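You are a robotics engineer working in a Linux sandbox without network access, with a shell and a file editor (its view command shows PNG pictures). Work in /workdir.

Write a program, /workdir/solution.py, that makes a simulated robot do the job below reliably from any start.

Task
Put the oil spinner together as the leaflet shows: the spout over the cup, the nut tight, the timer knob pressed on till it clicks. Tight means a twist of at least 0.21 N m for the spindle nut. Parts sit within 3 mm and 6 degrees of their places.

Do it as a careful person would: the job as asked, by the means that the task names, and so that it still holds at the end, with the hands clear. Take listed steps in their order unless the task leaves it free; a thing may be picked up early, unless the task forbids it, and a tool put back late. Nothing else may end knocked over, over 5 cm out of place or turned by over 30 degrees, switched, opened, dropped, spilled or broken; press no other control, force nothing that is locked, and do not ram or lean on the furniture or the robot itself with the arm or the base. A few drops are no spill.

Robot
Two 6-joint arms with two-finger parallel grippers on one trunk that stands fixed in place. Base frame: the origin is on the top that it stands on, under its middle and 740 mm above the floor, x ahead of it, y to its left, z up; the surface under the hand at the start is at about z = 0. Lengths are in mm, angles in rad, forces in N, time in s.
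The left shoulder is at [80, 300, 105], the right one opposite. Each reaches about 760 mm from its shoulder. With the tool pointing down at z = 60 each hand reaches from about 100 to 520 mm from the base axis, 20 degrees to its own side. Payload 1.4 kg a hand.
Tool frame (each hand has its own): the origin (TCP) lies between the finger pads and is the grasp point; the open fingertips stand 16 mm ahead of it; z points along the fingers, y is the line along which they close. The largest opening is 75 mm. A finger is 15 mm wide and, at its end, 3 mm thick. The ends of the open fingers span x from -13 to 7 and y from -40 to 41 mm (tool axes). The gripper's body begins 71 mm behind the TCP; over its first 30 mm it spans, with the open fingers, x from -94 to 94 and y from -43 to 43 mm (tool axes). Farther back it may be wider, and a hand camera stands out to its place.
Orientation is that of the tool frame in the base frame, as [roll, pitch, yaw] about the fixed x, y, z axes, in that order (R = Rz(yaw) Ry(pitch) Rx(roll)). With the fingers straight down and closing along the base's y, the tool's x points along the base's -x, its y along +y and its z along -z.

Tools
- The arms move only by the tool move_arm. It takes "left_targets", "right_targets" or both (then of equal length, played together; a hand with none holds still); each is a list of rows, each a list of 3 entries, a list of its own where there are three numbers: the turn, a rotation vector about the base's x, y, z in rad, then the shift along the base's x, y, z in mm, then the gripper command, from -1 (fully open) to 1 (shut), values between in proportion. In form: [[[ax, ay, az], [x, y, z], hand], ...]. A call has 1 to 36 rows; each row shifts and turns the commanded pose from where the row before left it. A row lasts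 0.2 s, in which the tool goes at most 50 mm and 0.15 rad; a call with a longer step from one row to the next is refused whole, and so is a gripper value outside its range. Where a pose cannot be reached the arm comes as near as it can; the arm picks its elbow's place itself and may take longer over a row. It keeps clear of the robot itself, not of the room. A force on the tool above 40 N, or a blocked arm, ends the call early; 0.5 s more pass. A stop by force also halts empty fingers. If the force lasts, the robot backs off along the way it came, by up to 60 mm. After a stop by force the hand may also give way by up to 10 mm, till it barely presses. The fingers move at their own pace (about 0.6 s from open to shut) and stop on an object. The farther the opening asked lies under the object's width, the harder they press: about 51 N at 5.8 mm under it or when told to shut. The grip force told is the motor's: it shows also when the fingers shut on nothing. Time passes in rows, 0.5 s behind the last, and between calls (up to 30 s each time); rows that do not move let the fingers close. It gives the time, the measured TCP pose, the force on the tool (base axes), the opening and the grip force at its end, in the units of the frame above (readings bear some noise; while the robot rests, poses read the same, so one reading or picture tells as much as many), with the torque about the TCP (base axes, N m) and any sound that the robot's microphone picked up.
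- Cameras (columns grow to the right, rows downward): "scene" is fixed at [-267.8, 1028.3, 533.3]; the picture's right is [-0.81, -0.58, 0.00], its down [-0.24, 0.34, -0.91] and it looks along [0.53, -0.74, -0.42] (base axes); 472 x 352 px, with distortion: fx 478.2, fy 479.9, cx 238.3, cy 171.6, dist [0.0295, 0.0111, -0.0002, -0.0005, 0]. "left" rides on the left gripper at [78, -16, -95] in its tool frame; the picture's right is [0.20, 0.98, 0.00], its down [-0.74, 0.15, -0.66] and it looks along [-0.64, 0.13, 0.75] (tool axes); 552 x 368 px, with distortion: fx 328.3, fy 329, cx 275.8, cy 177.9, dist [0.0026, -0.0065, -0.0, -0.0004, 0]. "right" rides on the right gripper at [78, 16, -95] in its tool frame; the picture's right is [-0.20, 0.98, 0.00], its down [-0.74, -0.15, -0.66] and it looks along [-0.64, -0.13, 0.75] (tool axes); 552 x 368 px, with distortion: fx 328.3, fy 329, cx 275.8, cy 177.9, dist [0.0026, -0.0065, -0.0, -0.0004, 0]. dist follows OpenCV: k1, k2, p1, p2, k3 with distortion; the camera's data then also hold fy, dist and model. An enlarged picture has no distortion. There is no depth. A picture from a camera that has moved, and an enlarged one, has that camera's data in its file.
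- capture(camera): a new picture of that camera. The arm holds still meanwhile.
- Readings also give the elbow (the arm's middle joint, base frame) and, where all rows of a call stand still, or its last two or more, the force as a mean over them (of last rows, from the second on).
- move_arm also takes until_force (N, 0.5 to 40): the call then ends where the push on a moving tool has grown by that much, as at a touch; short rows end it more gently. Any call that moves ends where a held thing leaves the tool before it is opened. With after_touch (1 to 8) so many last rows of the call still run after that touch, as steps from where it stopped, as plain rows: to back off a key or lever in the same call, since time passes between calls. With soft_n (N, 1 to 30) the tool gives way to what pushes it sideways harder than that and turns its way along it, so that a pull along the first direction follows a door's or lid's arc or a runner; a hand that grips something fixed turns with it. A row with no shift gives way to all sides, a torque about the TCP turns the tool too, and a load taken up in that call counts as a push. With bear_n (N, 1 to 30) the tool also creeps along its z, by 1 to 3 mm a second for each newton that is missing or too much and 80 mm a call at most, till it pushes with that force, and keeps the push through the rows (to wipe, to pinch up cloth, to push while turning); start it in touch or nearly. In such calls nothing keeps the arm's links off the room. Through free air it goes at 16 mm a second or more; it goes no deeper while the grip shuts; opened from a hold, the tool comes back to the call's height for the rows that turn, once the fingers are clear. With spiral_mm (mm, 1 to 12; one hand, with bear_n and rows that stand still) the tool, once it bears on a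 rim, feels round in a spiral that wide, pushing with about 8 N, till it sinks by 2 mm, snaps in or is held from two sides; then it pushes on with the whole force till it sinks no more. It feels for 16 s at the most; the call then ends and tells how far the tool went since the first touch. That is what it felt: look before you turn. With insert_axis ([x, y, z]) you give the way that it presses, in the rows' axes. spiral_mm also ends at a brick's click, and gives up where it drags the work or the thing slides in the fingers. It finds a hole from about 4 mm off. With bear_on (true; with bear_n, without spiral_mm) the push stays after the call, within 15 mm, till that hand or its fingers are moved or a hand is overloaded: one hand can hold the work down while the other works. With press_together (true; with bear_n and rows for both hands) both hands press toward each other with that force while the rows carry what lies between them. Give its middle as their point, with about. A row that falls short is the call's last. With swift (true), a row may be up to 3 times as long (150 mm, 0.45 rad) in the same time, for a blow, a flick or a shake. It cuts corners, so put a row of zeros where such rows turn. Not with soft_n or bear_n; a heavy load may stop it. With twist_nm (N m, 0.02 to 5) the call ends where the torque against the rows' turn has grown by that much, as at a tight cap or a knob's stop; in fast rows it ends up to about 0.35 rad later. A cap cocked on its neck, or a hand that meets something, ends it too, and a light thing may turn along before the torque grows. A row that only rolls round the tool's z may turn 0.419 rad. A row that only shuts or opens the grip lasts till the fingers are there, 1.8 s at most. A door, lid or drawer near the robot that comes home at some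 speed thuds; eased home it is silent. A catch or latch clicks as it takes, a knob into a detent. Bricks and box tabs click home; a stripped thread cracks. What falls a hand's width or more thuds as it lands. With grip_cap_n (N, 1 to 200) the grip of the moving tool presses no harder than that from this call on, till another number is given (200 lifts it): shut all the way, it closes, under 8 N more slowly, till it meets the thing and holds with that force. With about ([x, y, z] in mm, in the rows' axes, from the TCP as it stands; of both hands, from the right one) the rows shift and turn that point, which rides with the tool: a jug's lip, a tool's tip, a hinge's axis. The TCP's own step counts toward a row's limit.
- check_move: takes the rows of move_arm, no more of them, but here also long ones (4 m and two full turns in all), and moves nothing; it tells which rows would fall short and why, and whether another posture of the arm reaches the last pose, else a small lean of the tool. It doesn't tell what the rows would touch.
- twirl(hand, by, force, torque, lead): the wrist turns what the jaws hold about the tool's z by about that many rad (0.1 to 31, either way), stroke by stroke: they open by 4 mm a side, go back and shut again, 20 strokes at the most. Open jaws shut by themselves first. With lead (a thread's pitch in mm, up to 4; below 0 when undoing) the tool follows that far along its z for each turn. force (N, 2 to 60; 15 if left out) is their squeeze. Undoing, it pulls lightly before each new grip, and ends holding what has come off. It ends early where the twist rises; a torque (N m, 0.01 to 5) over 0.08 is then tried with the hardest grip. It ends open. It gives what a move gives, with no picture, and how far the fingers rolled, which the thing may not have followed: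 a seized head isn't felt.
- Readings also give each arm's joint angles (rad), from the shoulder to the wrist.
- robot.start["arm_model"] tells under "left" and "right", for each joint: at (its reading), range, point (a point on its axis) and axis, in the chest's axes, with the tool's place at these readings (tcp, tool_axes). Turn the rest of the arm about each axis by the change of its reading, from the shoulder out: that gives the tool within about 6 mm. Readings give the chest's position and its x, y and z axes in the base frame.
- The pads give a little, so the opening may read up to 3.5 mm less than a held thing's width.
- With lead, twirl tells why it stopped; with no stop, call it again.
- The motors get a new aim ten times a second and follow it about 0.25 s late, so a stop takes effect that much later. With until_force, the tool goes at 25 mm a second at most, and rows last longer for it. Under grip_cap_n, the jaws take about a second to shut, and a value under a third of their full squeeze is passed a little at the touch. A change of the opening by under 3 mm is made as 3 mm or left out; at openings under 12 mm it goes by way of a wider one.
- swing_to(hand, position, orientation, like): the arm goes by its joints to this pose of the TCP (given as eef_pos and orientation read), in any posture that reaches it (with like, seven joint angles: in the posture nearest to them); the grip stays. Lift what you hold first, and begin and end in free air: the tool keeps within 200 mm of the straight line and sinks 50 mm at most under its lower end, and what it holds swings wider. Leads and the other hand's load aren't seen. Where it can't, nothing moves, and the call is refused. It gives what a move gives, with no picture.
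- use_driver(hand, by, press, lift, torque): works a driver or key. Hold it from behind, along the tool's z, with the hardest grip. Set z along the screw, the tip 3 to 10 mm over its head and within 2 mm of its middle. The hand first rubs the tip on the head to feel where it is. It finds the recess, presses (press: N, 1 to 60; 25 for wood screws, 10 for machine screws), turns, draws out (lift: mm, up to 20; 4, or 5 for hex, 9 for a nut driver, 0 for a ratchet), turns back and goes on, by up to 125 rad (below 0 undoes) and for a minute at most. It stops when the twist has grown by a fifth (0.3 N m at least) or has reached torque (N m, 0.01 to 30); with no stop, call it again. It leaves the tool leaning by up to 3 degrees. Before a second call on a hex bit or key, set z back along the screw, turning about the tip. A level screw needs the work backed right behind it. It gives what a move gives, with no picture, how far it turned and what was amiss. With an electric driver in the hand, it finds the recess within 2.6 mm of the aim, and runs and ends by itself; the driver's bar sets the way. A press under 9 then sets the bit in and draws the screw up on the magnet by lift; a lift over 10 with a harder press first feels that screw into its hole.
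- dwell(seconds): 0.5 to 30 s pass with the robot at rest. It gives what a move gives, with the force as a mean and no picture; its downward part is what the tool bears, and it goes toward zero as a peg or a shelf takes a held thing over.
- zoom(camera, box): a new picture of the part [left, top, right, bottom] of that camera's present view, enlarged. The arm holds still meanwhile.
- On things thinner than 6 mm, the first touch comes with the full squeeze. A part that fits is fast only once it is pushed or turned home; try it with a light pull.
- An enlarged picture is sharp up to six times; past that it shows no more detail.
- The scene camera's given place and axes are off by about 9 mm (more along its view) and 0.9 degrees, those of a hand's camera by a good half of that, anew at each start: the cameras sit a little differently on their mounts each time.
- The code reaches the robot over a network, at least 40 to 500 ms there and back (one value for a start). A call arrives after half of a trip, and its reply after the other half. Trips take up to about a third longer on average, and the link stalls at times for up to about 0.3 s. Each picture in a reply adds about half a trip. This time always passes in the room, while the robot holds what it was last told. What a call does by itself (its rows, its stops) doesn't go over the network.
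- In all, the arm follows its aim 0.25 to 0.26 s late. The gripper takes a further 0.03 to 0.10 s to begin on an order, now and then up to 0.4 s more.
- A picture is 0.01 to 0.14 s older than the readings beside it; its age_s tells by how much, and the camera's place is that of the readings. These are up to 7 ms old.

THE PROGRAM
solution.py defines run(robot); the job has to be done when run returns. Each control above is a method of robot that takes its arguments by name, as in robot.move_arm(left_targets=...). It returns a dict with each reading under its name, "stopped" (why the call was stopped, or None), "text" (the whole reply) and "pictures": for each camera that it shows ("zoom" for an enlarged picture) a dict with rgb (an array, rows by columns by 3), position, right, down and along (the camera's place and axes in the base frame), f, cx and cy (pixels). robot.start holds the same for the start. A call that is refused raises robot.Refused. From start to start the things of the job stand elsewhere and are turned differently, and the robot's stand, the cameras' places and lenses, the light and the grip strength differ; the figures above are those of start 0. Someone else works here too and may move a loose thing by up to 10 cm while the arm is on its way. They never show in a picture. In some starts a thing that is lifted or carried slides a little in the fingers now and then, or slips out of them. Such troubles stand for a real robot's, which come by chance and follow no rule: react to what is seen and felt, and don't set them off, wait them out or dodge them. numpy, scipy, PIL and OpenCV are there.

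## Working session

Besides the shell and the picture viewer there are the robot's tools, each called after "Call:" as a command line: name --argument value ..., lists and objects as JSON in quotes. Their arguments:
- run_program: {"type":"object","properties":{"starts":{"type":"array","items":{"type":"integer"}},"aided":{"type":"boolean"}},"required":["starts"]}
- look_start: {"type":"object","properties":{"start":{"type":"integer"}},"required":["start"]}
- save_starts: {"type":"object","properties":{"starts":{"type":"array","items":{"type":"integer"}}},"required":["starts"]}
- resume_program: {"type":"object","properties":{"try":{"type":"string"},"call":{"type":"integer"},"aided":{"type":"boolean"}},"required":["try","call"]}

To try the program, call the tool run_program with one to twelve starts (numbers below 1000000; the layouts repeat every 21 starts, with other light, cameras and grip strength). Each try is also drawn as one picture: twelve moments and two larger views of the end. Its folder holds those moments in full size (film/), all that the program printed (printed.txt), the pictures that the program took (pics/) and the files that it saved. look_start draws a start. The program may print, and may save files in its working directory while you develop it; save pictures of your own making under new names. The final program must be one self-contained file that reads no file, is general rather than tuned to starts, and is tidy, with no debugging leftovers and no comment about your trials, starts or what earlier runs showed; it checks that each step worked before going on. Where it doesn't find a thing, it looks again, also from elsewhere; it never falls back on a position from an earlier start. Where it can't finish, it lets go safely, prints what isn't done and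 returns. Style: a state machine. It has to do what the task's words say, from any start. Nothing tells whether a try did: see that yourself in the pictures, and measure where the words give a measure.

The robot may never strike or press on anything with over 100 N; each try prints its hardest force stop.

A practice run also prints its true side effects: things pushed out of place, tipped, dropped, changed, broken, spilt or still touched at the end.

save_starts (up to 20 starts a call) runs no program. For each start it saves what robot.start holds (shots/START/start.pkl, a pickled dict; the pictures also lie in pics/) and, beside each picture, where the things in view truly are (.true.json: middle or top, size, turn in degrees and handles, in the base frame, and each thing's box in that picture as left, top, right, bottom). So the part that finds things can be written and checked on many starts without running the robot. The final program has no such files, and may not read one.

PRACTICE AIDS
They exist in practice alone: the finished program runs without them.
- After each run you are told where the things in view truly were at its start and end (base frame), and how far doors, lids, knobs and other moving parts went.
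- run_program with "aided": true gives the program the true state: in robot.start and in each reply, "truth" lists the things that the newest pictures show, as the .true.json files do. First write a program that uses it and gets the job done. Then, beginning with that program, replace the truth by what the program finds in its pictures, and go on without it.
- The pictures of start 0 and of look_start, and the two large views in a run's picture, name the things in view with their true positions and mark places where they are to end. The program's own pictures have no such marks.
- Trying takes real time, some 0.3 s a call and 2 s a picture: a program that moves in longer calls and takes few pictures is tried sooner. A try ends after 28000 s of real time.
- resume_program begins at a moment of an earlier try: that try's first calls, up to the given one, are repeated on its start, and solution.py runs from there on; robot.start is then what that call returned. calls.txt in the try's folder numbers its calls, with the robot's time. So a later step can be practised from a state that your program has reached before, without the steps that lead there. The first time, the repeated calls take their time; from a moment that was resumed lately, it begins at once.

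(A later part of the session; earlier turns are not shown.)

```bash
cd /workdir; cat dev/f_task.py
```

```text
# ---------------------------------------------------------------- the job

MOST_TROUBLES = 9
DRUM_PAUSE = 31.0
FORK_RISE = 12.0
NUT_PITCH = 1.3
TIGHT = 0.21


class Job:
    """The state machine: each state is a method that gives the next one, or None at the end."""

    def __init__(self, robot):
        self.robot, self.rng = robot, np.random.default_rng(1)
        start = robot.start
        mounts = {}
        for hand in HANDS:
            shot = start["pictures"][hand]
            axes = Rotation.from_matrix(np.column_stack([shot["right"], shot["down"], shot["along"]])).as_matrix()
            mounts[hand] = inverse(tool_reading(hand, start)) @ frame(shot["position"], axes)
        self.world = World(mounts, {hand: joint_reading(hand, start) for hand in HANDS})
        self.arms = {hand: Arm(hand, robot, self.world, self.rng) for hand in HANDS}
        self.eyes = Eyes(robot, self.world, self.arms, self.rng)
        self.planner = Planner(self.world)
        self.to_do = list(ORDER)
        self.troubles = dict.fromkeys(SHAPES, 0)
        self.shunned = {name: [] for name in SHAPES}
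        self.lay, self.rested = {}, set()
        self.part, self.plan, self.goal = "base", None, None
        self.knob_ready, self.checked = False, True
        self.onward = self.find_spinner

    @property
    def arm(self):
        return self.arms[self.plan.hand]

    def run(self):
        state = self.prepare
        for _ in range(250):
            try:
                state = state()
            except (Trouble, self.robot.Refused) as trouble:
                print(f"{self.part}: {trouble}")
                self.troubles[self.part] += 1
                state = self.recover if self.troubles[self.part] < MOST_TROUBLES else None
            if state is None:
                break
        self.finish()

    # ---- states

    def prepare(self):
        """Lifts both hands straight up out of whatever stands near them."""
        self.onward = self.prepare
        for hand, arm in self.arms.items():
            if arm.tool[2, 3] < 300:
                self.eyes.calibrate_mount(self.eyes.capture(hand) if self.troubles["base"] else self.eyes.blank[hand])
                tool, plane = forward(hand, arm.joints), turn(2, arm.joints[0])
                leans = plane @ turn(1, -np.arange(0, 80, 2) * DEG) @ plane.T @ tool[:3, :3]
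                ways = [solve(hand, frame([*tool[:2, 3], z], leans)) for z in np.linspace(tool[2, 3], 330, 7)[1:]]
                arm.follow([way[np.argmax(joint_room(way).clip(None, 0.12))] for way in ways], 25)
        self.onward = self.find_spinner
        return self.find_spinner

    def find_spinner(self):
        """Finds the spinner and shows it to both cameras from several sides, which calibrates the arms."""
        eyes = self.eyes
        if not eyes.find(["base"], 10):
            raise Trouble("it is not to be seen")
        for hand in sorted(HANDS, key=lambda hand: self.arms[hand].parked):
            self.arms[OTHER[hand]].park()
            apart = None
            for slopes in ((25, 50), (45, 85)):
                if eyes.view(hand, eyes.skin("base")[::5], (270, 420), slopes, apart=apart) is not None:
                    apart = self.world.camera(hand)[:3, 2]
                    picture = eyes.capture(hand)
                    eyes.calibrate_mount(picture)
                    eyes.track_all(picture)
        self.onward = self.survey
        return self.survey

    def survey(self):
        self.eyes.find(self.to_do, 20)
        self.onward = self.choose
        return self.choose

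    def choose(self):
        """Picks the next part, makes sure where it lies, and plans its way."""
        if not self.to_do:
            return None
        self.part = self.to_do[0]
        if self.part == "drum" and not self.knob_ready:
            # Beside the drum the knob may need a steeper grip than the table allows, so it waits on the timer box.
            plan = self.planner.plan("knob", "knob" in self.rested) if self.eyes.find(["knob"], 8) else None
            self.knob_ready = plan is None or plan.rest is None or self.troubles["knob"] > 4
            self.part = "drum" if self.knob_ready else "knob"
        name, eyes = self.part, self.eyes
        if not eyes.find(["base", name], 12):
            raise Trouble("it is not to be seen")
        if name == "drum" and not eyes.find_spout():
            raise Trouble("its spout is not to be seen")
        self.make_plan()
        before = self.world.pose(name)
        self.arms[OTHER[self.plan.hand]].park()
        self.arm.open()
        size = SHAPES[name].footprint
        if eyes.view(self.plan.hand, eyes.skin(name), (170 + size, 280 + 1.5 * size), (40, 85)) is not None:
            if name not in eyes.look(self.plan.hand):
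                self.lose("it is no longer where it lay")
        if np.linalg.norm(to_twist(inverse(before) @ self.world.pose(name)) * [1, 1, 1, 60, 60, 0]) > 5:
            self.make_plan()
            self.arms[OTHER[self.plan.hand]].park()
        return self.fetch

    def fetch(self):
        """Closes in on the part under the camera's eye, grips it and lifts it."""
        name, arm, world, shape = self.part, self.arm, self.world, SHAPES[self.part]
        arm.open(open_gap(name, 16))
        self.shunned[name].append((arm.hand, self.plan.grasp))
        self.reach([world.pose(name) @ self.plan.grasp @ frame(-APPROACH * UP)])
        for back, tolerance in ((14, 3.0), (0, 1.6)):
            if name not in self.eyes.look(arm.hand):
                self.lose("it is no longer where it lay")
            arm.settle(world.pose(name) @ self.plan.grasp @ frame(-back * UP), spread(tolerance, 1.2 * tolerance))
        self.eyes.look(arm.hand)
        arm.settle(world.pose(name) @ self.plan.grasp, spread(1.6, 2.0))
        arm.close(shape.squeeze)
        if world.position(name)[2] < 3 * BOARD:
            self.lay[name] = frame([*world.position(name)[:2], BOARD / 2], turn(2, yaw_of(world.pose(name))))
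        world.hand_over(name, arm.hand)
        world.loosen(name, world.about_pads(name, spread(2, [5, 3, 5] if name == "drum" else 3)))
        world.spin(name, 0, 4 * DEG)
        self.check_grip()
        self.lift()
        self.check_grip()
        if name not in self.eyes.look(arm.hand) and name == "drum":
            self.lose("it did not come along")
        self.shunned[name].pop()
        return self.carry if self.plan.rest is None else self.set_down

    def set_down(self):
        """Puts the part on a resting place, from where it can be taken in a better way."""
        name, arm, world = self.part, self.arm, self.world
        self.arms[OTHER[arm.hand]].park()
        for rest in [self.plan.rest] + self.planner.resting_places(name, self.lay[name]):
            poses, margins = self.planner.resting_poses(arm.hand, name, rest)
            self.goal, ledge = inverse(world.pose("base")) @ poses[roomiest(margins)], rest[2, 3] > 3 * BOARD
            if margins.max() > 1 and (ledge or arm.go([self.tool_for(LIFT)])):
                break
        else:
            raise Trouble("the arm finds no place to set it down")
        if ledge:
            self.approach(LIFT / 3)
            self.align(LIFT / 3, (1.8, 2.0, 12.0))
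            self.descend(-2.5)
            self.knob_ready = True
        else:
            self.check_grip()
            self.eyes.look(arm.hand)
            self.bring(10, (3.0, 1.5, 5.0))
            self.touch_down(18)
        self.release("base" if ledge else None, 16)
        world.loosen(name, np.diag(spread(2, 1) ** 2))
        self.rested.add(name)
        return self.choose

    def carry(self):
        """Brings the part over its seat and lines it up there."""
        name, arm, shape = self.part, self.arm, SHAPES[self.part]
        poses, margins = self.planner.seating_poses(arm.hand, name)
        if margins.max() <= 0:
            self.plan.rest = self.lay[name]
            raise Trouble("it cannot be seated as it is held")
        self.goal, self.checked = poses[roomiest(margins)], False
        self.approach(shape.hover)
        if name == "drum":
            self.align(shape.hover, (3.0, 1.5, 6.0))
            arm.line(self.tool_for(DRUM_PAUSE), 14)
            self.show_spout()
        return self.enter

    def enter(self):
        """Lines the part up and lowers it past the edge that it must clear; where it lands on that, it tries anew."""
        name, shape = self.part, SHAPES[self.part]
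        edge = FORK_RISE if name == "drum" else shape.hover - HOVER
        above, goal = DRUM_PAUSE if name == "drum" else edge + 5, self.goal
        for attempt in range(7):
            if attempt > 1 and name == "drum":
                self.goal = goal @ frame(rot=turn(2, (-1) ** attempt * (1 + attempt // 2) * DEG))
            elif attempt > 1:
                self.goal = shifted(goal, shape.play[0] * turn(2, 2.4 * attempt)[0])
            self.align(above, shape.play)
            self.goal = goal
            self.descend(-3 if name == "drum" else edge - 9)
            self.watch()
            LOG("entered", self.miss(edge) * DG)
            if self.miss(edge)[2] < (-7 if name == "drum" else -3.7):
                return self.press if name == "knob" else self.lower
            self.check_grip()
            self.arm.line(shifted(self.arm.tool, -self.miss(above)[2] * UP), 8)
            self.arm.touching = False
        raise Trouble("it does not go in")

    def lower(self):
        """Lowers the part onto its seat, or as far down the spindle as the fingers reach, and lets go."""
        name, arm, shape = self.part, self.arm, SHAPES[self.part]
        if shape.entry == SPINDLE_TOP and name not in ("drum", "nut"):
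            rises = np.arange(0, shape.fall + 1)
            joints = arm.solve(np.array([self.tool_for(rise) for rise in rises]))
            free = self.world.clearance(arm.hand, joints, open_gap(name, 8), ignore=["base"])
            rise = rises[np.argmax(np.append(free[:-1] > 5, True))]
            arm.line(self.tool_for(rise or -2), 10)
            LOG("lowered", rise, self.miss(rise) * DG, FORCE(arm))
            if self.miss(rise)[2] > 6:
                raise Trouble("it sticks on the spindle")
        self.release("base", 8 if shape.fall else 14, min(shape.hover, 60) if name == "drum" else shape.hover)
        return self.screw if name == "nut" else self.check

    def screw(self):
        """Turns the nut down stroke by stroke. A light grip slips on it once it is tight, which spares the thread."""
        world, shape = self.world, SHAPES["nut"]
        self.plan.hand, lean, first, last = self.planner.stroke()
        LOG("stroke", self.plan.hand, lean / DEG, first / DEG, last / DEG)
        arm, gap, squeeze, twists, heading = self.arm, open_gap("nut", 14), 13.0, [], (first + last) / 2

        def grips(headings, rise=0.0, flatter=0.0):
            middle = [*world.position("base")[:2], world.position("nut")[2] + shape.grip_height + rise]
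            return frame(middle, attitude(headings, lean + flatter * DEG)) @ frame(-PAD)

        def sweep(start, end, rise=0.0):
            arm.follow(arm.solve(grips(np.linspace(start, end, 14)[1:], rise)), 46)

        self.arms[OTHER[arm.hand]].park()
        arm.open(gap)
        self.reach([grips(heading, 12, flatter) @ frame(-32 * UP) for flatter in range(0, 31, 5)])
        self.look_at_nut()
        arm.line(grips(heading))
        for stroke in range(36):
            sweep(heading, first)
            if stroke % 4 == 0:
                self.look_at_nut()
            arm.settle(grips(first), spread([3, 3, 2.5], 4))
            arm.touching = True
            arm.close(squeeze)
            self.check_grip()
            sweep(first, last, -1)
            twists.append(arm.reply[arm.hand + "_ft_torque"][2])
            LOG("turn", stroke, squeeze, self.miss(0)[:3], FORCE(arm), offset(arm.tool, grips(last)) * DG, TRUTH("nut"))
            arm.open(gap)
            arm.touching, heading = False, last
            if self.miss(0)[2] < 2.5 and twists[-1] - min(twists[:3] + [0.1]) > 1.5 * TIGHT:
                sweep(last, (first + last) / 2, 3)
                arm.withdraw()
                return self.check
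            sunk = np.clip(self.miss(0)[2], 0, NUT_PITCH * (first - last) / (2 * PI))
            squeeze += 2.0 * (sunk < 0.2)
            world.poses["nut"] = shifted(world.poses["nut"], -sunk * UP)
            world.loosen("nut", np.diag(spread([0.1, 0.1, 0.5], 0.2) ** 2))
        raise Trouble("it does not get tight")

    def press(self):
        """Pushes the knob straight down, harder and harder, until it clicks."""
        arm = self.arm
        joints, middle = arm.joints, apply(self.world.poses["knob"], [10 * UP])[0]
        arm.sounds = ""
        for force in range(8, 37, 4):
            arm.push(joints, middle, force)
            LOG("push", force, self.miss(0) * DG, FORCE(arm))
            clicked = "snap" in arm.sounds or "click" in arm.sounds
            if clicked:
                break
        arm.push(joints, middle, 0)
        if not clicked:
            raise Trouble("it does not click")
        self.release("base", 14, SHAPES["knob"].hover + 8)
        return self.check

    def check(self):
        """Makes sure that the part sits in its place."""
        name, world, eyes = self.part, self.world, self.eyes
        shape = SHAPES[name]
        seat = frame(shape.seat, self.goal[:3, :3])
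        world.put(name, world.pose("base") @ seat, spread([2, 2, 4], 2.5), "base")
        points = apply(world.pose(name), lathe((shape.radius, shape.height + 2), steps=12))
        wanted, seen, slopes = {name}, set(), (35, 80)
        if name == "drum":
            points, wanted, slopes = np.vstack([points[::2], self.spout_points()]), {name, "spout"}, (15, 65)
        for attempt, hand in enumerate((self.plan.hand, OTHER[self.plan.hand], self.plan.hand)):
            if attempt:
                self.arms[OTHER[hand]].park()
            if eyes.view(hand, points, (200 + shape.radius, 340 + shape.radius), slopes) is not None:
                seen |= eyes.look(hand, points, 60)
            miss = to_twist(inverse(seat) @ world.poses[name])
            LOG("CHECK", name, seen, miss * DG)
            right = np.linalg.norm(miss[:3]) < 6 and np.linalg.norm(miss[3:6 if name == "drum" else 5]) < 4.5 * DEG
            if right and (wanted <= seen or attempt == 2 and name in seen):
                self.to_do.remove(name)
                self.checked = True
                return self.choose
        self.checked = True
        if name not in seen:
            self.lose("it is not to be seen in its place")
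        raise Trouble("it does not sit right")

    def recover(self):
        """After a trouble: tries again with a part that is still in the fingers, else frees the hands."""
        name, world = self.part, self.world
        for arm in self.arms.values():
            arm.touching = False
        if world.carrier.get(name) in HANDS:
            if self.in_fingers():
                self.lift()
                if self.troubles[name] % 3 == 0:
                    self.plan.rest = self.lay[name]
                return self.carry if self.plan.rest is None else self.set_down
            self.doubt_place()
        for arm in self.arms.values():
            arm.open(min(arm.gap + 20, FULL_GAP))
            arm.withdraw()
        if name != "base" and name in world.poses and np.linalg.norm(self.from_seat()[:2]) < 12 and not self.checked:
            return self.screw if name == "nut" else self.check
        return self.onward

    def finish(self):
        """Puts down what is still held, takes the hands clear, and tells how things stand."""
        steps = [arm.clear_away for arm in self.arms.values()]
        if self.world.carrier.get(self.part) in HANDS and self.in_fingers():
            self.plan.rest = self.lay[self.part]
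            steps = [self.lift, self.set_down] + steps
        for step in steps:
            try:
                step()
            except (Trouble, self.robot.Refused) as trouble:
                print(trouble)
        print("Not done: " + ", ".join(self.to_do) if self.to_do else "The oil spinner is put together.")

    # ---- steps within states

    def make_plan(self):
        self.plan = self.planner.plan(self.part, self.part in self.rested, self.shunned[self.part])
        if self.plan is None:
            raise Trouble("no arm can bring it to its place")

    def doubt_place(self):
        """Gives up the belief about where the part is; it will be looked for on the table, from there on."""
        world, name = self.world, self.part
        world.put(name, frame([*world.position(name)[:2], BOARD / 2], turn(2, yaw_of(world.pose(name)))),
                  lying_doubt(name, 12))
        world.evidence[name] = 0.0

    def lose(self, why):
        self.doubt_place()
        raise Trouble(why)

    def reach(self, poses):
        """Takes the hand to one of some poses; the other hand makes way if it must."""
        if not self.arm.go(poses):
            self.arms[OTHER[self.plan.hand]].park()
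            if not self.arm.go(poses):
                raise Trouble(f"the {self.plan.hand} arm finds no free way")

    def in_fingers(self):
        LOG("gap", self.arm.gap, self.arm.reply[self.arm.hand + "_gripper_force"])
        if self.part == "drum":
            return self.arm.gap < 7 and self.world.sure("drum")
        return abs(self.arm.gap - SHAPES[self.part].grip_width + 1.5) < 6

    def check_grip(self):
        if not self.in_fingers():
            self.lose("it is not in the fingers")

    def from_seat(self):
        return (inverse(self.world.pose("base")) @ self.world.pose(self.part))[:3, 3] - SHAPES[self.part].seat

    def lift(self):
        """Raises the held part off what it stands on, or off the spindle."""
        shape = SHAPES[self.part]
        away = self.from_seat()
        rise = shape.hover - away[2] if np.linalg.norm(away[:2]) < 12 else LIFT * (away[2] + shape.seat[2] < 70)
        if rise > 3:
            self.arm.line(shifted(self.arm.tool, rise * UP), 10)

    def approach(self, rise):
        """Brings the part to some height over its goal, once a camera has shown the spinner to be where it was."""
        name, world = self.part, self.world
        outward = world.pose("base")[:3, 0] * np.sign(round(self.goal[0, 3]))
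        for ups in ((70, 50, 30, 15, 0), (0, 8, 20))[int(self.goal[2, 3] + rise > SPINDLE_TOP):]:
            self.reach([shifted(self.tool_for(rise + up), out * outward) for up in ups for out in (0, 15)])
            self.check_grip()
            world.loosen(name, world.about_pads(name, spread(0.8, 1.5)))
            seen = self.eyes.look(self.plan.hand)
            if not {"base", name} <= seen or ups[0] == 0:
                seen |= self.observe()
            if "base" not in seen:
                self.find_base()

    def look_at_nut(self):
        for _ in range(2):
            if "nut" in self.eyes.look(self.plan.hand):
                return
            self.world.loosen("nut", np.diag(spread([1, 1, 3], 1) ** 2))
        self.lose("it is not on the spindle")

    def spout_points(self):
        return apply(self.world.pose("drum"), block(np.linspace(98, 128, 6), (-7, 7), (3, 15)))

    def show_spout(self):
        """Turns the drum on the spindle towards the free hand, until that has seen where the spout points."""
        arm, world, other = self.arm, self.world, OTHER[self.plan.hand]
        axis, start, done = world.position("base"), arm.tool, 0.0
        toward = np.sign(np.cross(world.pose("drum")[:3, 0], root(other) - axis)[2])
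        self.observe(world.pose("drum")[:3, 1])
        for angle in np.array([0, 35, 70, -35, -70, 0]) * toward * DEG:
            known = world.expect("base", "drum")[1][5, 5] < (1.2 * DEG) ** 2
            angle *= not known
            if angle != done:
                self.arms[other].park()
                path = arm.solve(np.array([turned_about(start, axis, a) for a in np.linspace(done, angle, 16)[1:]]))
                if angle and (joint_room(path).min() < 0.03 or world.clearance(arm.hand, path).min() < 4):
                    continue
                arm.follow(path, 20)
                done = angle
            if not known:
                self.eyes.view(other, self.spout_points(), (200, 500), (5, 55), apart=world.pose("drum")[:3, 1], margin=26)
                self.eyes.look(other, np.vstack([self.eyes.skin("drum"), self.spout_points()]))
        if self.arms[other].parked:
            self.observe()

    def find_base(self):
        self.world.evidence["base"] = min(self.world.evidence["base"], 0.7)
        if not self.eyes.find(["base"], 10):
            raise Trouble("the spinner is not to be seen")

    def tool_for(self, rise):
        """The tool's pose that holds the part at some height over its goal."""
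        return self.world.pose("base") @ shifted(self.goal, rise * UP) @ inverse(self.world.poses[self.part])

    def miss(self, rise):
        """How far the part is from that pose, as a twist in the spinner's axes."""
        return offset(inverse(self.world.pose("base")) @ self.world.pose(self.part), shifted(self.goal, rise * UP))

    def work_points(self):
        """Points on the part and on what it is about to meet."""
        shape, base = SHAPES[self.part], self.world.pose("base")
        if self.part == "drum" and self.miss(0)[2] < 2 * DRUM_PAUSE:
            return np.vstack([self.spout_points(), apply(base, block([-100], (-10, 10), np.linspace(88, 103, 4))),
                              apply(base, lathe((95, 70), (95, 125), steps=6))])
        entry = apply(base @ self.goal, lathe((6, shape.entry - shape.seat[2] - 2), steps=12))
        return np.vstack([self.eyes.skin(self.part)[::2], apply(base @ self.goal, shape.skin[::4]), entry])

    def observe(self, apart=None):
        """Sends the free hand to watch the work from the side."""
        size = min(SHAPES[self.part].footprint, 60)
        if apart is None:
            apart = self.world.position(self.part) - self.world.camera(self.plan.hand)[:3, 3]
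        self.eyes.view(OTHER[self.plan.hand], self.work_points(), (190 + 1.5 * size, 330 + 1.5 * size), (5, 45),
                       apart=apart / np.linalg.norm(apart), margin=30)
        return self.watch()

    def watch(self):
        """Looks at the work with both cameras; gives the names of what was seen."""
        return self.eyes.look(self.plan.hand) | self.eyes.look(OTHER[self.plan.hand], self.work_points(), 25)

    def bring(self, rise, play):
        """Puts the held part at some height over its goal, as well as the readings tell."""
        tolerance = spread([play[0], play[0], 2.5], [play[1], play[1], play[2]])
        self.arm.settle(self.world.pose("base") @ shifted(self.goal, rise * UP), tolerance, self.world.poses[self.part])
        return tolerance

    def doubt(self, tolerance):
        """How unsure the part's place over the spinner is, in tolerances, and in which direction most."""
        covariance, axes = self.world.expect("base", self.part)[1], self.world.pose(self.part)[:3, :2]
        values, vectors = np.linalg.eigh(covariance[:2, :2])
        sideways, turned = np.sqrt(values[1]) / tolerance[0], np.sqrt(covariance[5, 5]) / tolerance[5]
        LOG("doubt", np.sqrt(np.diag(covariance)) * DG)
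        return (turned / 1.5, axes[:, 1]) if self.part == "drum" and turned > 1.5 * sideways else (sideways, axes @ vectors[:, 1])

    def align(self, rise, play):
        """Corrects the held part's pose until the cameras show it straight over its goal."""
        for attempt in range(7):
            tolerance = self.bring(rise, play)
            seen = self.watch()
            self.check_grip()
            if not self.world.sure("base"):
                raise Trouble("the spinner is no longer where it stood")
            doubt, direction = self.doubt(tolerance)
            LOG("align", self.miss(rise) * DG, f"{doubt:.1f}", sorted(seen & {self.part, "base", "spout"}))
            if (doubt > 0.7 or self.part not in seen) and attempt in (0, 2, 4):
                self.observe(direction)
            elif self.part in seen and np.linalg.norm(self.miss(rise) / tolerance) < 1.4 + attempt / 6:
                return
        raise Trouble("it does not line up")

    def descend(self, rise, pace=8.0):
        """Lowers the hand straight down, which leaves its sideways joints at rest."""
        self.arm.touching = True
        self.arm.line(shifted(self.arm.tool, -self.miss(rise)[2] * UP), pace)
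        LOG("descend", rise, self.miss(rise) * DG, FORCE(self.arm))

    def touch_down(self, depth):
        """Lowers the hand in small steps until what it holds is borne from below, by depth at most."""
        arm, start = self.arm, self.arm.tool
        arm.touching = True
        for step in np.arange(6, depth + 1, 3):
            arm.line(shifted(start, -step * UP), 5)
            lag = arm.tool[2, 3] - start[2, 3] + step
            LOG("touch", step, f"lag {lag:.1f}", self.miss(0) * DG, FORCE(self.arm))
            if lag > 4.5:
                return

    def release(self, carrier, slack, rise=None):
        """Opens the fingers and takes them away, straight up to some height if one is given."""
        name, arm = self.part, self.arm
        lift = 0 if rise is None else -self.miss(rise)[2]
        arm.open(open_gap(name, slack))
        arm.touching = False
        arm.bias[:] = 0
        self.world.hand_over(name, carrier)
        if lift:
            arm.line(shifted(arm.tool, lift * UP), 14)
        arm.withdraw()
```

```bash
cd /workdir; cat dev/a_core.py dev/b_shapes.py
```

```text
"""Assembles the oil spinner: cup, drum, seal, hub, basket, nut, lid, timer knob.

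The hand cameras fit shape models to edges. One Kalman filter holds the places of
the parts together with the arms' joint and camera errors, so that every picture
also calibrates the arm that took it. Lengths are in mm, angles in rad.
"""
import re
from dataclasses import dataclass, field

import cv2
import numpy as np
from scipy.ndimage import gaussian_filter1d, maximum_filter, maximum_filter1d
from scipy.spatial import ConvexHull
from scipy.spatial.transform import Rotation

PI = np.pi
DEG = PI / 180
UP = np.array([0.0, 0.0, 1.0])
HANDS = ("left", "right")
SIDE = {"left": 1, "right": -1}
OTHER = {"left": "right", "right": "left"}


# ---------------------------------------------------------------- geometry

def turn(axis, angle):
    """Rotation(s) about the x (0), y (1) or z (2) axis."""
    angle = np.asarray(angle, float)
    i, j = (axis + 1) % 3, (axis + 2) % 3
    rot = np.zeros(angle.shape + (3, 3))
    rot[..., axis, axis] = 1
    rot[..., i, i] = rot[..., j, j] = np.cos(angle)
    rot[..., j, i] = np.sin(angle)
    rot[..., i, j] = -rot[..., j, i]
    return rot


def frame(position=(0, 0, 0), rot=np.eye(3)):
    position, rot = np.asarray(position, float), np.asarray(rot, float)
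    pose = np.zeros(np.broadcast_shapes(position.shape[:-1], rot.shape[:-2]) + (4, 4))
    pose[..., :3, :3], pose[..., :3, 3], pose[..., 3, 3] = rot, position, 1
    return pose


def inverse(pose):
    return np.linalg.inv(pose)


def apply(pose, points):
    """Points (n, 3) carried by one pose, or by each of many."""
    return np.asarray(points, float) @ np.swapaxes(pose[..., :3, :3], -1, -2) + pose[..., None, :3, 3]


def from_twist(twist):
    return frame(twist[..., :3], Rotation.from_rotvec(twist[..., 3:]).as_matrix())


def to_twist(pose):
    return np.concatenate([pose[..., :3, 3], Rotation.from_matrix(pose[..., :3, :3]).as_rotvec()], -1)


def shifted(pose, shift):
    return frame(pose[..., :3, 3] + shift, pose[..., :3, :3])


def turned_about(pose, point, angle):
    """The pose turned about the vertical through a point."""
    rot = turn(2, angle)
    return frame(point - rot @ point, rot) @ pose


def wrap(angle):
    return (angle + PI) % (2 * PI) - PI


def yaw_of(pose):
    return np.arctan2(pose[1, 0], pose[0, 0])


def tilt_of(pose):
    return np.arccos(np.clip(pose[..., 2, 2], -1, 1))


def spread(shift, angle):
    return np.concatenate([np.broadcast_to(shift, 3), np.broadcast_to(angle, 3) * DEG])


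# ---------------------------------------------------------------- the arms

TOOL_DOWN = np.diag([-1.0, 1.0, -1.0])
UPPER_ARM = 264.0
FOREARM = np.array([245.0, 0.0, 60.0])
WRIST = 74.0
WRIST_TO_TCP = np.array([44.0, 0.0, 166.25])
JOINT_LOW = np.array([-2.5, -1.536, 0.42, -1.536, -1.35, -2.059])
JOINT_HIGH = np.array([2.5, 2.059, 3.0, 1.536, 1.35, 2.059])
FULL_GAP = 75.0


def root(hand):
    return np.array([60.0, 300.0 * SIDE[hand], 105.0])


def attitude(heading, lean):
    """Tool axes with level jaws, the fingers leaning from the vertical towards the heading."""
    return turn(2, heading) @ turn(1, -np.asarray(lean)) @ TOOL_DOWN


def chain(hand, q):
    """The tool's pose and the arm's joints (shoulder, elbow, wrist, wrist middle)."""
    q = np.moveaxis(np.asarray(q, float), -1, 0)
    plane = turn(2, q[0])
    shoulder = root(hand) + 20 * plane[..., 0]
    elbow = shoulder + UPPER_ARM * (plane @ turn(1, q[1]))[..., 2]
    wrist = elbow + plane @ turn(1, q[1] + q[2] - PI / 2) @ FOREARM
    rot = plane @ turn(1, q[1] + q[2] + q[3] - PI)
    middle = wrist - WRIST * rot[..., 2]
    rot = rot @ turn(0, q[4]) @ turn(2, q[5]) @ TOOL_DOWN
    return frame(middle + rot @ WRIST_TO_TCP, rot), (shoulder, elbow, wrist, middle)


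def forward(hand, q):
    return chain(hand, q)[0]


def solve(hand, pose):
    """Joint angles for tool pose(s), elbow up; a pose out of reach gives a stretched arm."""
    rot = pose[..., :3, :3]
    middle = pose[..., :3, 3] - rot @ WRIST_TO_TCP - root(hand)
    swing = np.arctan2(middle[..., 1], middle[..., 0])
    m = turn(2, -swing) @ rot @ TOOL_DOWN
    pitch = np.arctan2(m[..., 0, 2], m[..., 2, 2])
    out = np.hypot(middle[..., 0], middle[..., 1]) - 20 + WRIST * np.sin(pitch)
    up = middle[..., 2] + WRIST * np.cos(pitch)
    span, fore = np.hypot(out, up), np.linalg.norm(FOREARM)
    corner = np.arccos(np.clip((UPPER_ARM ** 2 + span ** 2 - fore ** 2) / (2 * UPPER_ARM * span), -1, 1))
    lift = PI / 2 - np.arctan2(up, out) - corner
    slope = np.arctan2(up - UPPER_ARM * np.cos(lift), out - UPPER_ARM * np.sin(lift))
    bend = np.arctan2(FOREARM[2], FOREARM[0]) - slope + PI / 2 - lift
    bend = np.where(span < UPPER_ARM + fore, bend, 0.0)
    return np.stack([swing, lift, bend, wrap(pitch + PI - lift - bend),
                     np.arcsin(np.clip(-m[..., 1, 2], -1, 1)), np.arctan2(m[..., 1, 0], m[..., 1, 1])], -1)


def home(hand):
    """The joint angles at which an arm waits."""
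    return solve(hand, frame([230, 370 * SIDE[hand], 420], attitude(0.4 * SIDE[hand], 72 * DEG)))


def joint_room(q):
    return np.minimum(q - JOINT_LOW, JOINT_HIGH - q).min(-1)


def gravity_torques(hand, q, load):
    """Rough torques (N m) that the arm's weight and a load (kg, place in the tool) put on the joints."""
    tool, (shoulder, elbow, wrist, middle) = chain(hand, q)
    masses = [(1.4, (shoulder + elbow) / 2, 1), (1.0, (elbow + wrist) / 2, 2), (0.8, middle, 3),
              (0.7, apply(tool, [[-40, 0, -90]])[..., 0, :], 5), (load[0], apply(tool, [load[1]])[..., 0, :], 5)]
    plane = turn(2, q[..., 0])
    side_axis = (plane @ turn(1, q[..., 1:4].sum(-1) - PI))[..., 0]
    joints = [(shoulder, plane[..., 1]), (elbow, plane[..., 1]), (wrist, plane[..., 1]),
              (middle, side_axis), (middle, -tool[..., :3, 2])]
    torques = np.zeros(q.shape)
    for index, (point, axis) in enumerate(joints, 1):
        arm = sum(mass * (place - point) for mass, place, last in masses if last >= index)
        torques[..., index] = 0.00981 * (arm[..., 0] * axis[..., 1] - arm[..., 1] * axis[..., 0])
    return torques


# ---------------------------------------------------------------- shapes

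HOVER = 8.0


@dataclass
class Piece:
    """A convex piece whose outline, between two heights, shows as an edge."""
    points: np.ndarray
    colour: str = ""
    samples: int = 48
    slack: float = 0.25
    heights: tuple = (-np.inf, np.inf)


@dataclass
class Shape:
    """A part: its edges, its bulk as upright cylinders (x, y, radius, low, high, wall), its grip and its seat.

    entry is the height at which it meets the spinner, fall how far it may slide down the spindle
    by itself, and play how well it must line up (mm sideways, degrees of tilt, degrees of turn).
    """
    pieces: list
    solids: list
    radius: float
    height: float
    colour: str = ""
    mass: float = 0.02
    grip_height: float = 0.0
    grip_width: float = 0.0
    squeeze: float = 25.0
    lean: float = 25.0
    seat: tuple = (0, 0, 0)
    entry: float = 0.0
    fall: float = 0.0
    play: tuple = (1.2, 2.0, 12.0)
    skin: np.ndarray = field(init=False)
    opaque: list = None

    def __post_init__(self):
        self.opaque = self.opaque or self.solids
        self.hover = self.entry - self.seat[2] + HOVER
        self.footprint = max(radius for x, y, radius, *_ in self.solids if x == y == 0)
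        self.skin = np.vstack([lathe((radius, low), (radius, (low + high) / 2), (radius, high), at=(x, y),
                                     steps=int(6 + radius / 4)) for x, y, radius, low, high, _ in self.solids])


def lathe(*profile, at=(0, 0), steps=64):
    angles = np.linspace(0, 2 * PI, steps, endpoint=False)
    return np.vstack([np.column_stack([at[0] + r * np.cos(angles), at[1] + r * np.sin(angles), np.full(steps, z)])
                      for r, z in profile])


def fillet(radius, height, size):
    return [(radius - size + size * np.cos(a), height - size + size * np.sin(a)) for a in np.linspace(0, PI / 2, 5)]


def block(xs, ys, zs):
    return np.array([[x, y, z] for x in xs for y in ys for z in zs], float)


def washer(radius, height, bevel, colour):
    body = lathe((radius - bevel, 0), (radius, bevel), (radius, height - bevel), (radius - bevel, height))
    return [Piece(body, colour, 70), Piece(lathe((6.9, height)), "", 16)]


BOARD = 8.0
SPINDLE_TOP = 222.0
TIMER_X = 116.8
RING_X = -130.0
TIMER_BOX = np.vstack([lathe((3.3, 6), *fillet(3.3, 55.1, 3.3), at=(x, y), steps=16)
                       for x in (73, 142) for y in (-26.8, 26.8)])
SPOUT = Piece(np.vstack([lathe((5.8, 0), steps=20)[:, ::-1] + end for end in ([88.7, 0, 9.6], [128.3, 0, 8.6])]),
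              "", 34, 0.3)
PRONG = np.vstack([block((-96.1, -91.4), (7.6, 12.6), (70, 96.9)), block((-96.1, -91.4), (11, 12.6), [102.9])])
LID_KNOB = [(0, 0, 15.6, 46.8, 60, 0), (0, 0, 11.8, 34, 46.8, 0)]
SHAPES = {
    "base": Shape(
        [Piece(lathe((90.2, 8), *fillet(90.2, 84.3, 9)), "blue", 90, 0.4),
         Piece(TIMER_BOX, "blue", 50, 0.4),
         Piece(lathe((4.7, 109), (4.7, 204), steps=24), "", 50, 0.25, (111, 202)),
         Piece(lathe((3.7, 204), (3.7, 220), (2.7, SPINDLE_TOP), steps=24), "", 24, 0.25, (206, np.inf)),
         Piece(lathe((15.1, 85), (15.1, 104.4), (10.5, 109)), "", 20, 0.4),
         Piece(lathe((3, 55), (3, 67.5), (2, 69), at=(TIMER_X, 0), steps=24), "", 14, 0.25, (56, np.inf))]
        + [Piece(PRONG * [1, side, 1], "black", 14, 0.4, (84, np.inf)) for side in (1, -1)],
        [(0, 0, 90.2, 6, 78, 0), (0, 0, 84, 78, 84.5, 0), (0, 0, 15, 84, 107, 0), (0, 0, 4.5, 107, SPINDLE_TOP, 0),
         (TIMER_X, 0, 3, 55, 69, 0), (RING_X, 0, 32, 0, 15, 3), (-94, -10, 3.2, 70, 103, 0), (-94, 10, 3.2, 70, 103, 0)]
        + [(x, y, 17, 0, 55, 0) for x in (95, 113, 131) for y in (-15, 15)]
        + [(x, 0, radius, 0, 5, 0) for x, radius in ((-120, 58), (0, 105), (105, 55))],
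        90.5, 80, "blue"),
    "cup": Shape(
        [Piece(lathe((25.4, 0), (26.4, 1), (28, 56)), "yellow", 70), Piece(lathe((26.4, 56)), "", 40)],
        [(0, 0, 27.2, 0, 56, 2)], 28, 56, "yellow",
        grip_height=42, grip_width=55, squeeze=9, seat=(RING_X, 0, 8), entry=16, play=(1.0, 2.0, 12.0)),
    "drum": Shape(
        [Piece(lathe((90, 126.5), (89, 128)), "", 80, 0.3), Piece(lathe((86, 127)), "", 80, 0.3),
         Piece(lathe((85.8, 0), (89, 3.2), (89, 120)), "", 70, 0.4, (-1, 118)), Piece(lathe((19.4, 16.8)), "", 16, 0.5)],
        [(0, 0, 89, 0, 128, 3), (0, 0, 87, 0, 2, 0), (0, 0, 19.5, 0, 17, 3)]
        + [(x, 0, 6, 3, 15, 0) for x in (98, 110, 122)],
        88, 128, "steel", mass=0.35, grip_height=108, grip_width=3, squeeze=200, lean=52,
        seat=(0, 0, 85), entry=SPINDLE_TOP, play=(1.3, 0.9, 0.6)),
    "seal": Shape(washer(22, 12, 1.5, "red"), [(0, 0, 22, 0, 12, 0)], 21, 12, "red",
                  grip_height=10.5, grip_width=44, squeeze=14, seat=(0, 0, 109), entry=SPINDLE_TOP, fall=55),
    "hub": Shape(washer(27, 16, 0.8, "brass"), [(0, 0, 27, 0, 16, 0)], 26.5, 16, "brass", mass=0.2,
                 grip_height=11.5, grip_width=54, squeeze=30, seat=(0, 0, 121), entry=SPINDLE_TOP, fall=45),
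    "basket": Shape(
        [Piece(lathe((75, 68.5), (74, 70)), "", 80, 0.3), Piece(lathe((72.4, 69)), "", 80, 0.3),
         Piece(lathe((10.7, 3), (10.7, 70)), "", 40, 0.3, (10, np.inf)), Piece(lathe((5.6, 69)), "black", 14, 0.4),
         Piece(lathe((74.4, 0), (74.4, 66)), "", 40, 0.8, (4, 64))],
        [(0, 0, 75, 0, 70, 2.5), (0, 0, 73, 0, 2, 0), (0, 0, 10.7, 0, 70, 0)], 73.7, 70, "steel", mass=0.2,
        grip_height=54, grip_width=21.4, squeeze=35, seat=(0, 0, 137), entry=SPINDLE_TOP, play=(0.9, 1.0, 12.0)),
    "nut": Shape(
        [Piece(lathe((15.2, 9.9), (15.8, 10.5), (15.8, 23.4), (15.2, 24)), "black", 60),
         Piece(lathe((7.8, 0), (7.8, 9.9)), "black", 24), Piece(lathe((4.2, 24)), "", 12)],
        [(0, 0, 16, 10, 24, 0), (0, 0, 7.8, 0, 10, 0)], 15.5, 24, "black",
        grip_height=19, grip_width=32, squeeze=22, lean=32, seat=(0, 0, 207), entry=SPINDLE_TOP,
        play=(0.7, 1.5, 12.0)),
    "lid": Shape(
        [Piece(lathe((14.6, 46.8), (15.6, 47.8), *fillet(15.6, 60, 2)), "black", 44),
         Piece(lathe((11.8, 34), (11.8, 46.8)), "black", 16, 0.4), Piece(lathe((92, 7.3), (92, 9.3)), "", 100, 0.4)],
        LID_KNOB + [(0, 0, 92, 7, 11, 0), (0, 0, 84.5, 0, 16, 0),
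         (0, 0, 68, 16, 26, 0), (0, 0, 42, 26, 35, 0)], 15, 60, "black", mass=0.12,
        grip_height=55, grip_width=31, squeeze=30, lean=35, seat=(0, 0, 206), entry=213,
        play=(0.9, 1.0, 12.0), opaque=LID_KNOB),
    "knob": Shape(
        [Piece(lathe((15, 0), (15, 12), (13.2, 20), (12, 21)), "white", 60),
         Piece(lathe((12.7, 20.5)), "white", 30, 0.7)], [(0, 0, 15, 0, 21, 0)],
        13.5, 21, "white", grip_height=13, grip_width=30, squeeze=200, lean=0, seat=(TIMER_X, 0, 60.5), entry=69,
        play=(0.6, 1.5, 8.0)),
}
ORDER = ("cup", "drum", "seal", "hub", "basket", "nut", "lid", "knob")

# A finger, from its inner face outwards: height along the tool, reach along -x, thickness.
FINGER_LEVELS = [(16, -6, 3.5), (7, -14, 5), (-4, -25, 7.5), (-15, -38, 12), (-27, -54, 17), (-36, -72, 22),
                 (-43, -96, 27), (-57, -96, 28), (-70, -94, 22)]
FINGER = np.vstack([block(np.linspace(6.5, reach, int((6.5 - reach) / 11) + 2), (1, thickness), [z])
                    for z, reach, thickness in FINGER_LEVELS])
FINGER_PLANES = np.unique(ConvexHull(FINGER).equations.round(5), axis=0)
HOUSING = block(np.linspace(-94, 6, 7), np.linspace(-43, 43, 6), (-71, -88))
HOUSING_PLANES = np.unique(ConvexHull(np.vstack([HOUSING, block((-75, -13), (-31, 31), [-200])])).equations.round(5),
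                           axis=0)
TIP = np.vstack([block((5.4, -5.3), (1.1, 2.7), [16]), block((6.4, -6.3), (1.1, 3.7), [15]),
                 block((6.5, -23.1), (1.1, 7), [-4])])
FINGERTIPS = [Piece((TIP + [0, FULL_GAP / 2, 0]) * [1, side, 1], "black", 50, 0.2, (-2, np.inf)) for side in (1, -1)]
PAD = np.array([0.0, 0.0, 10.0])
```

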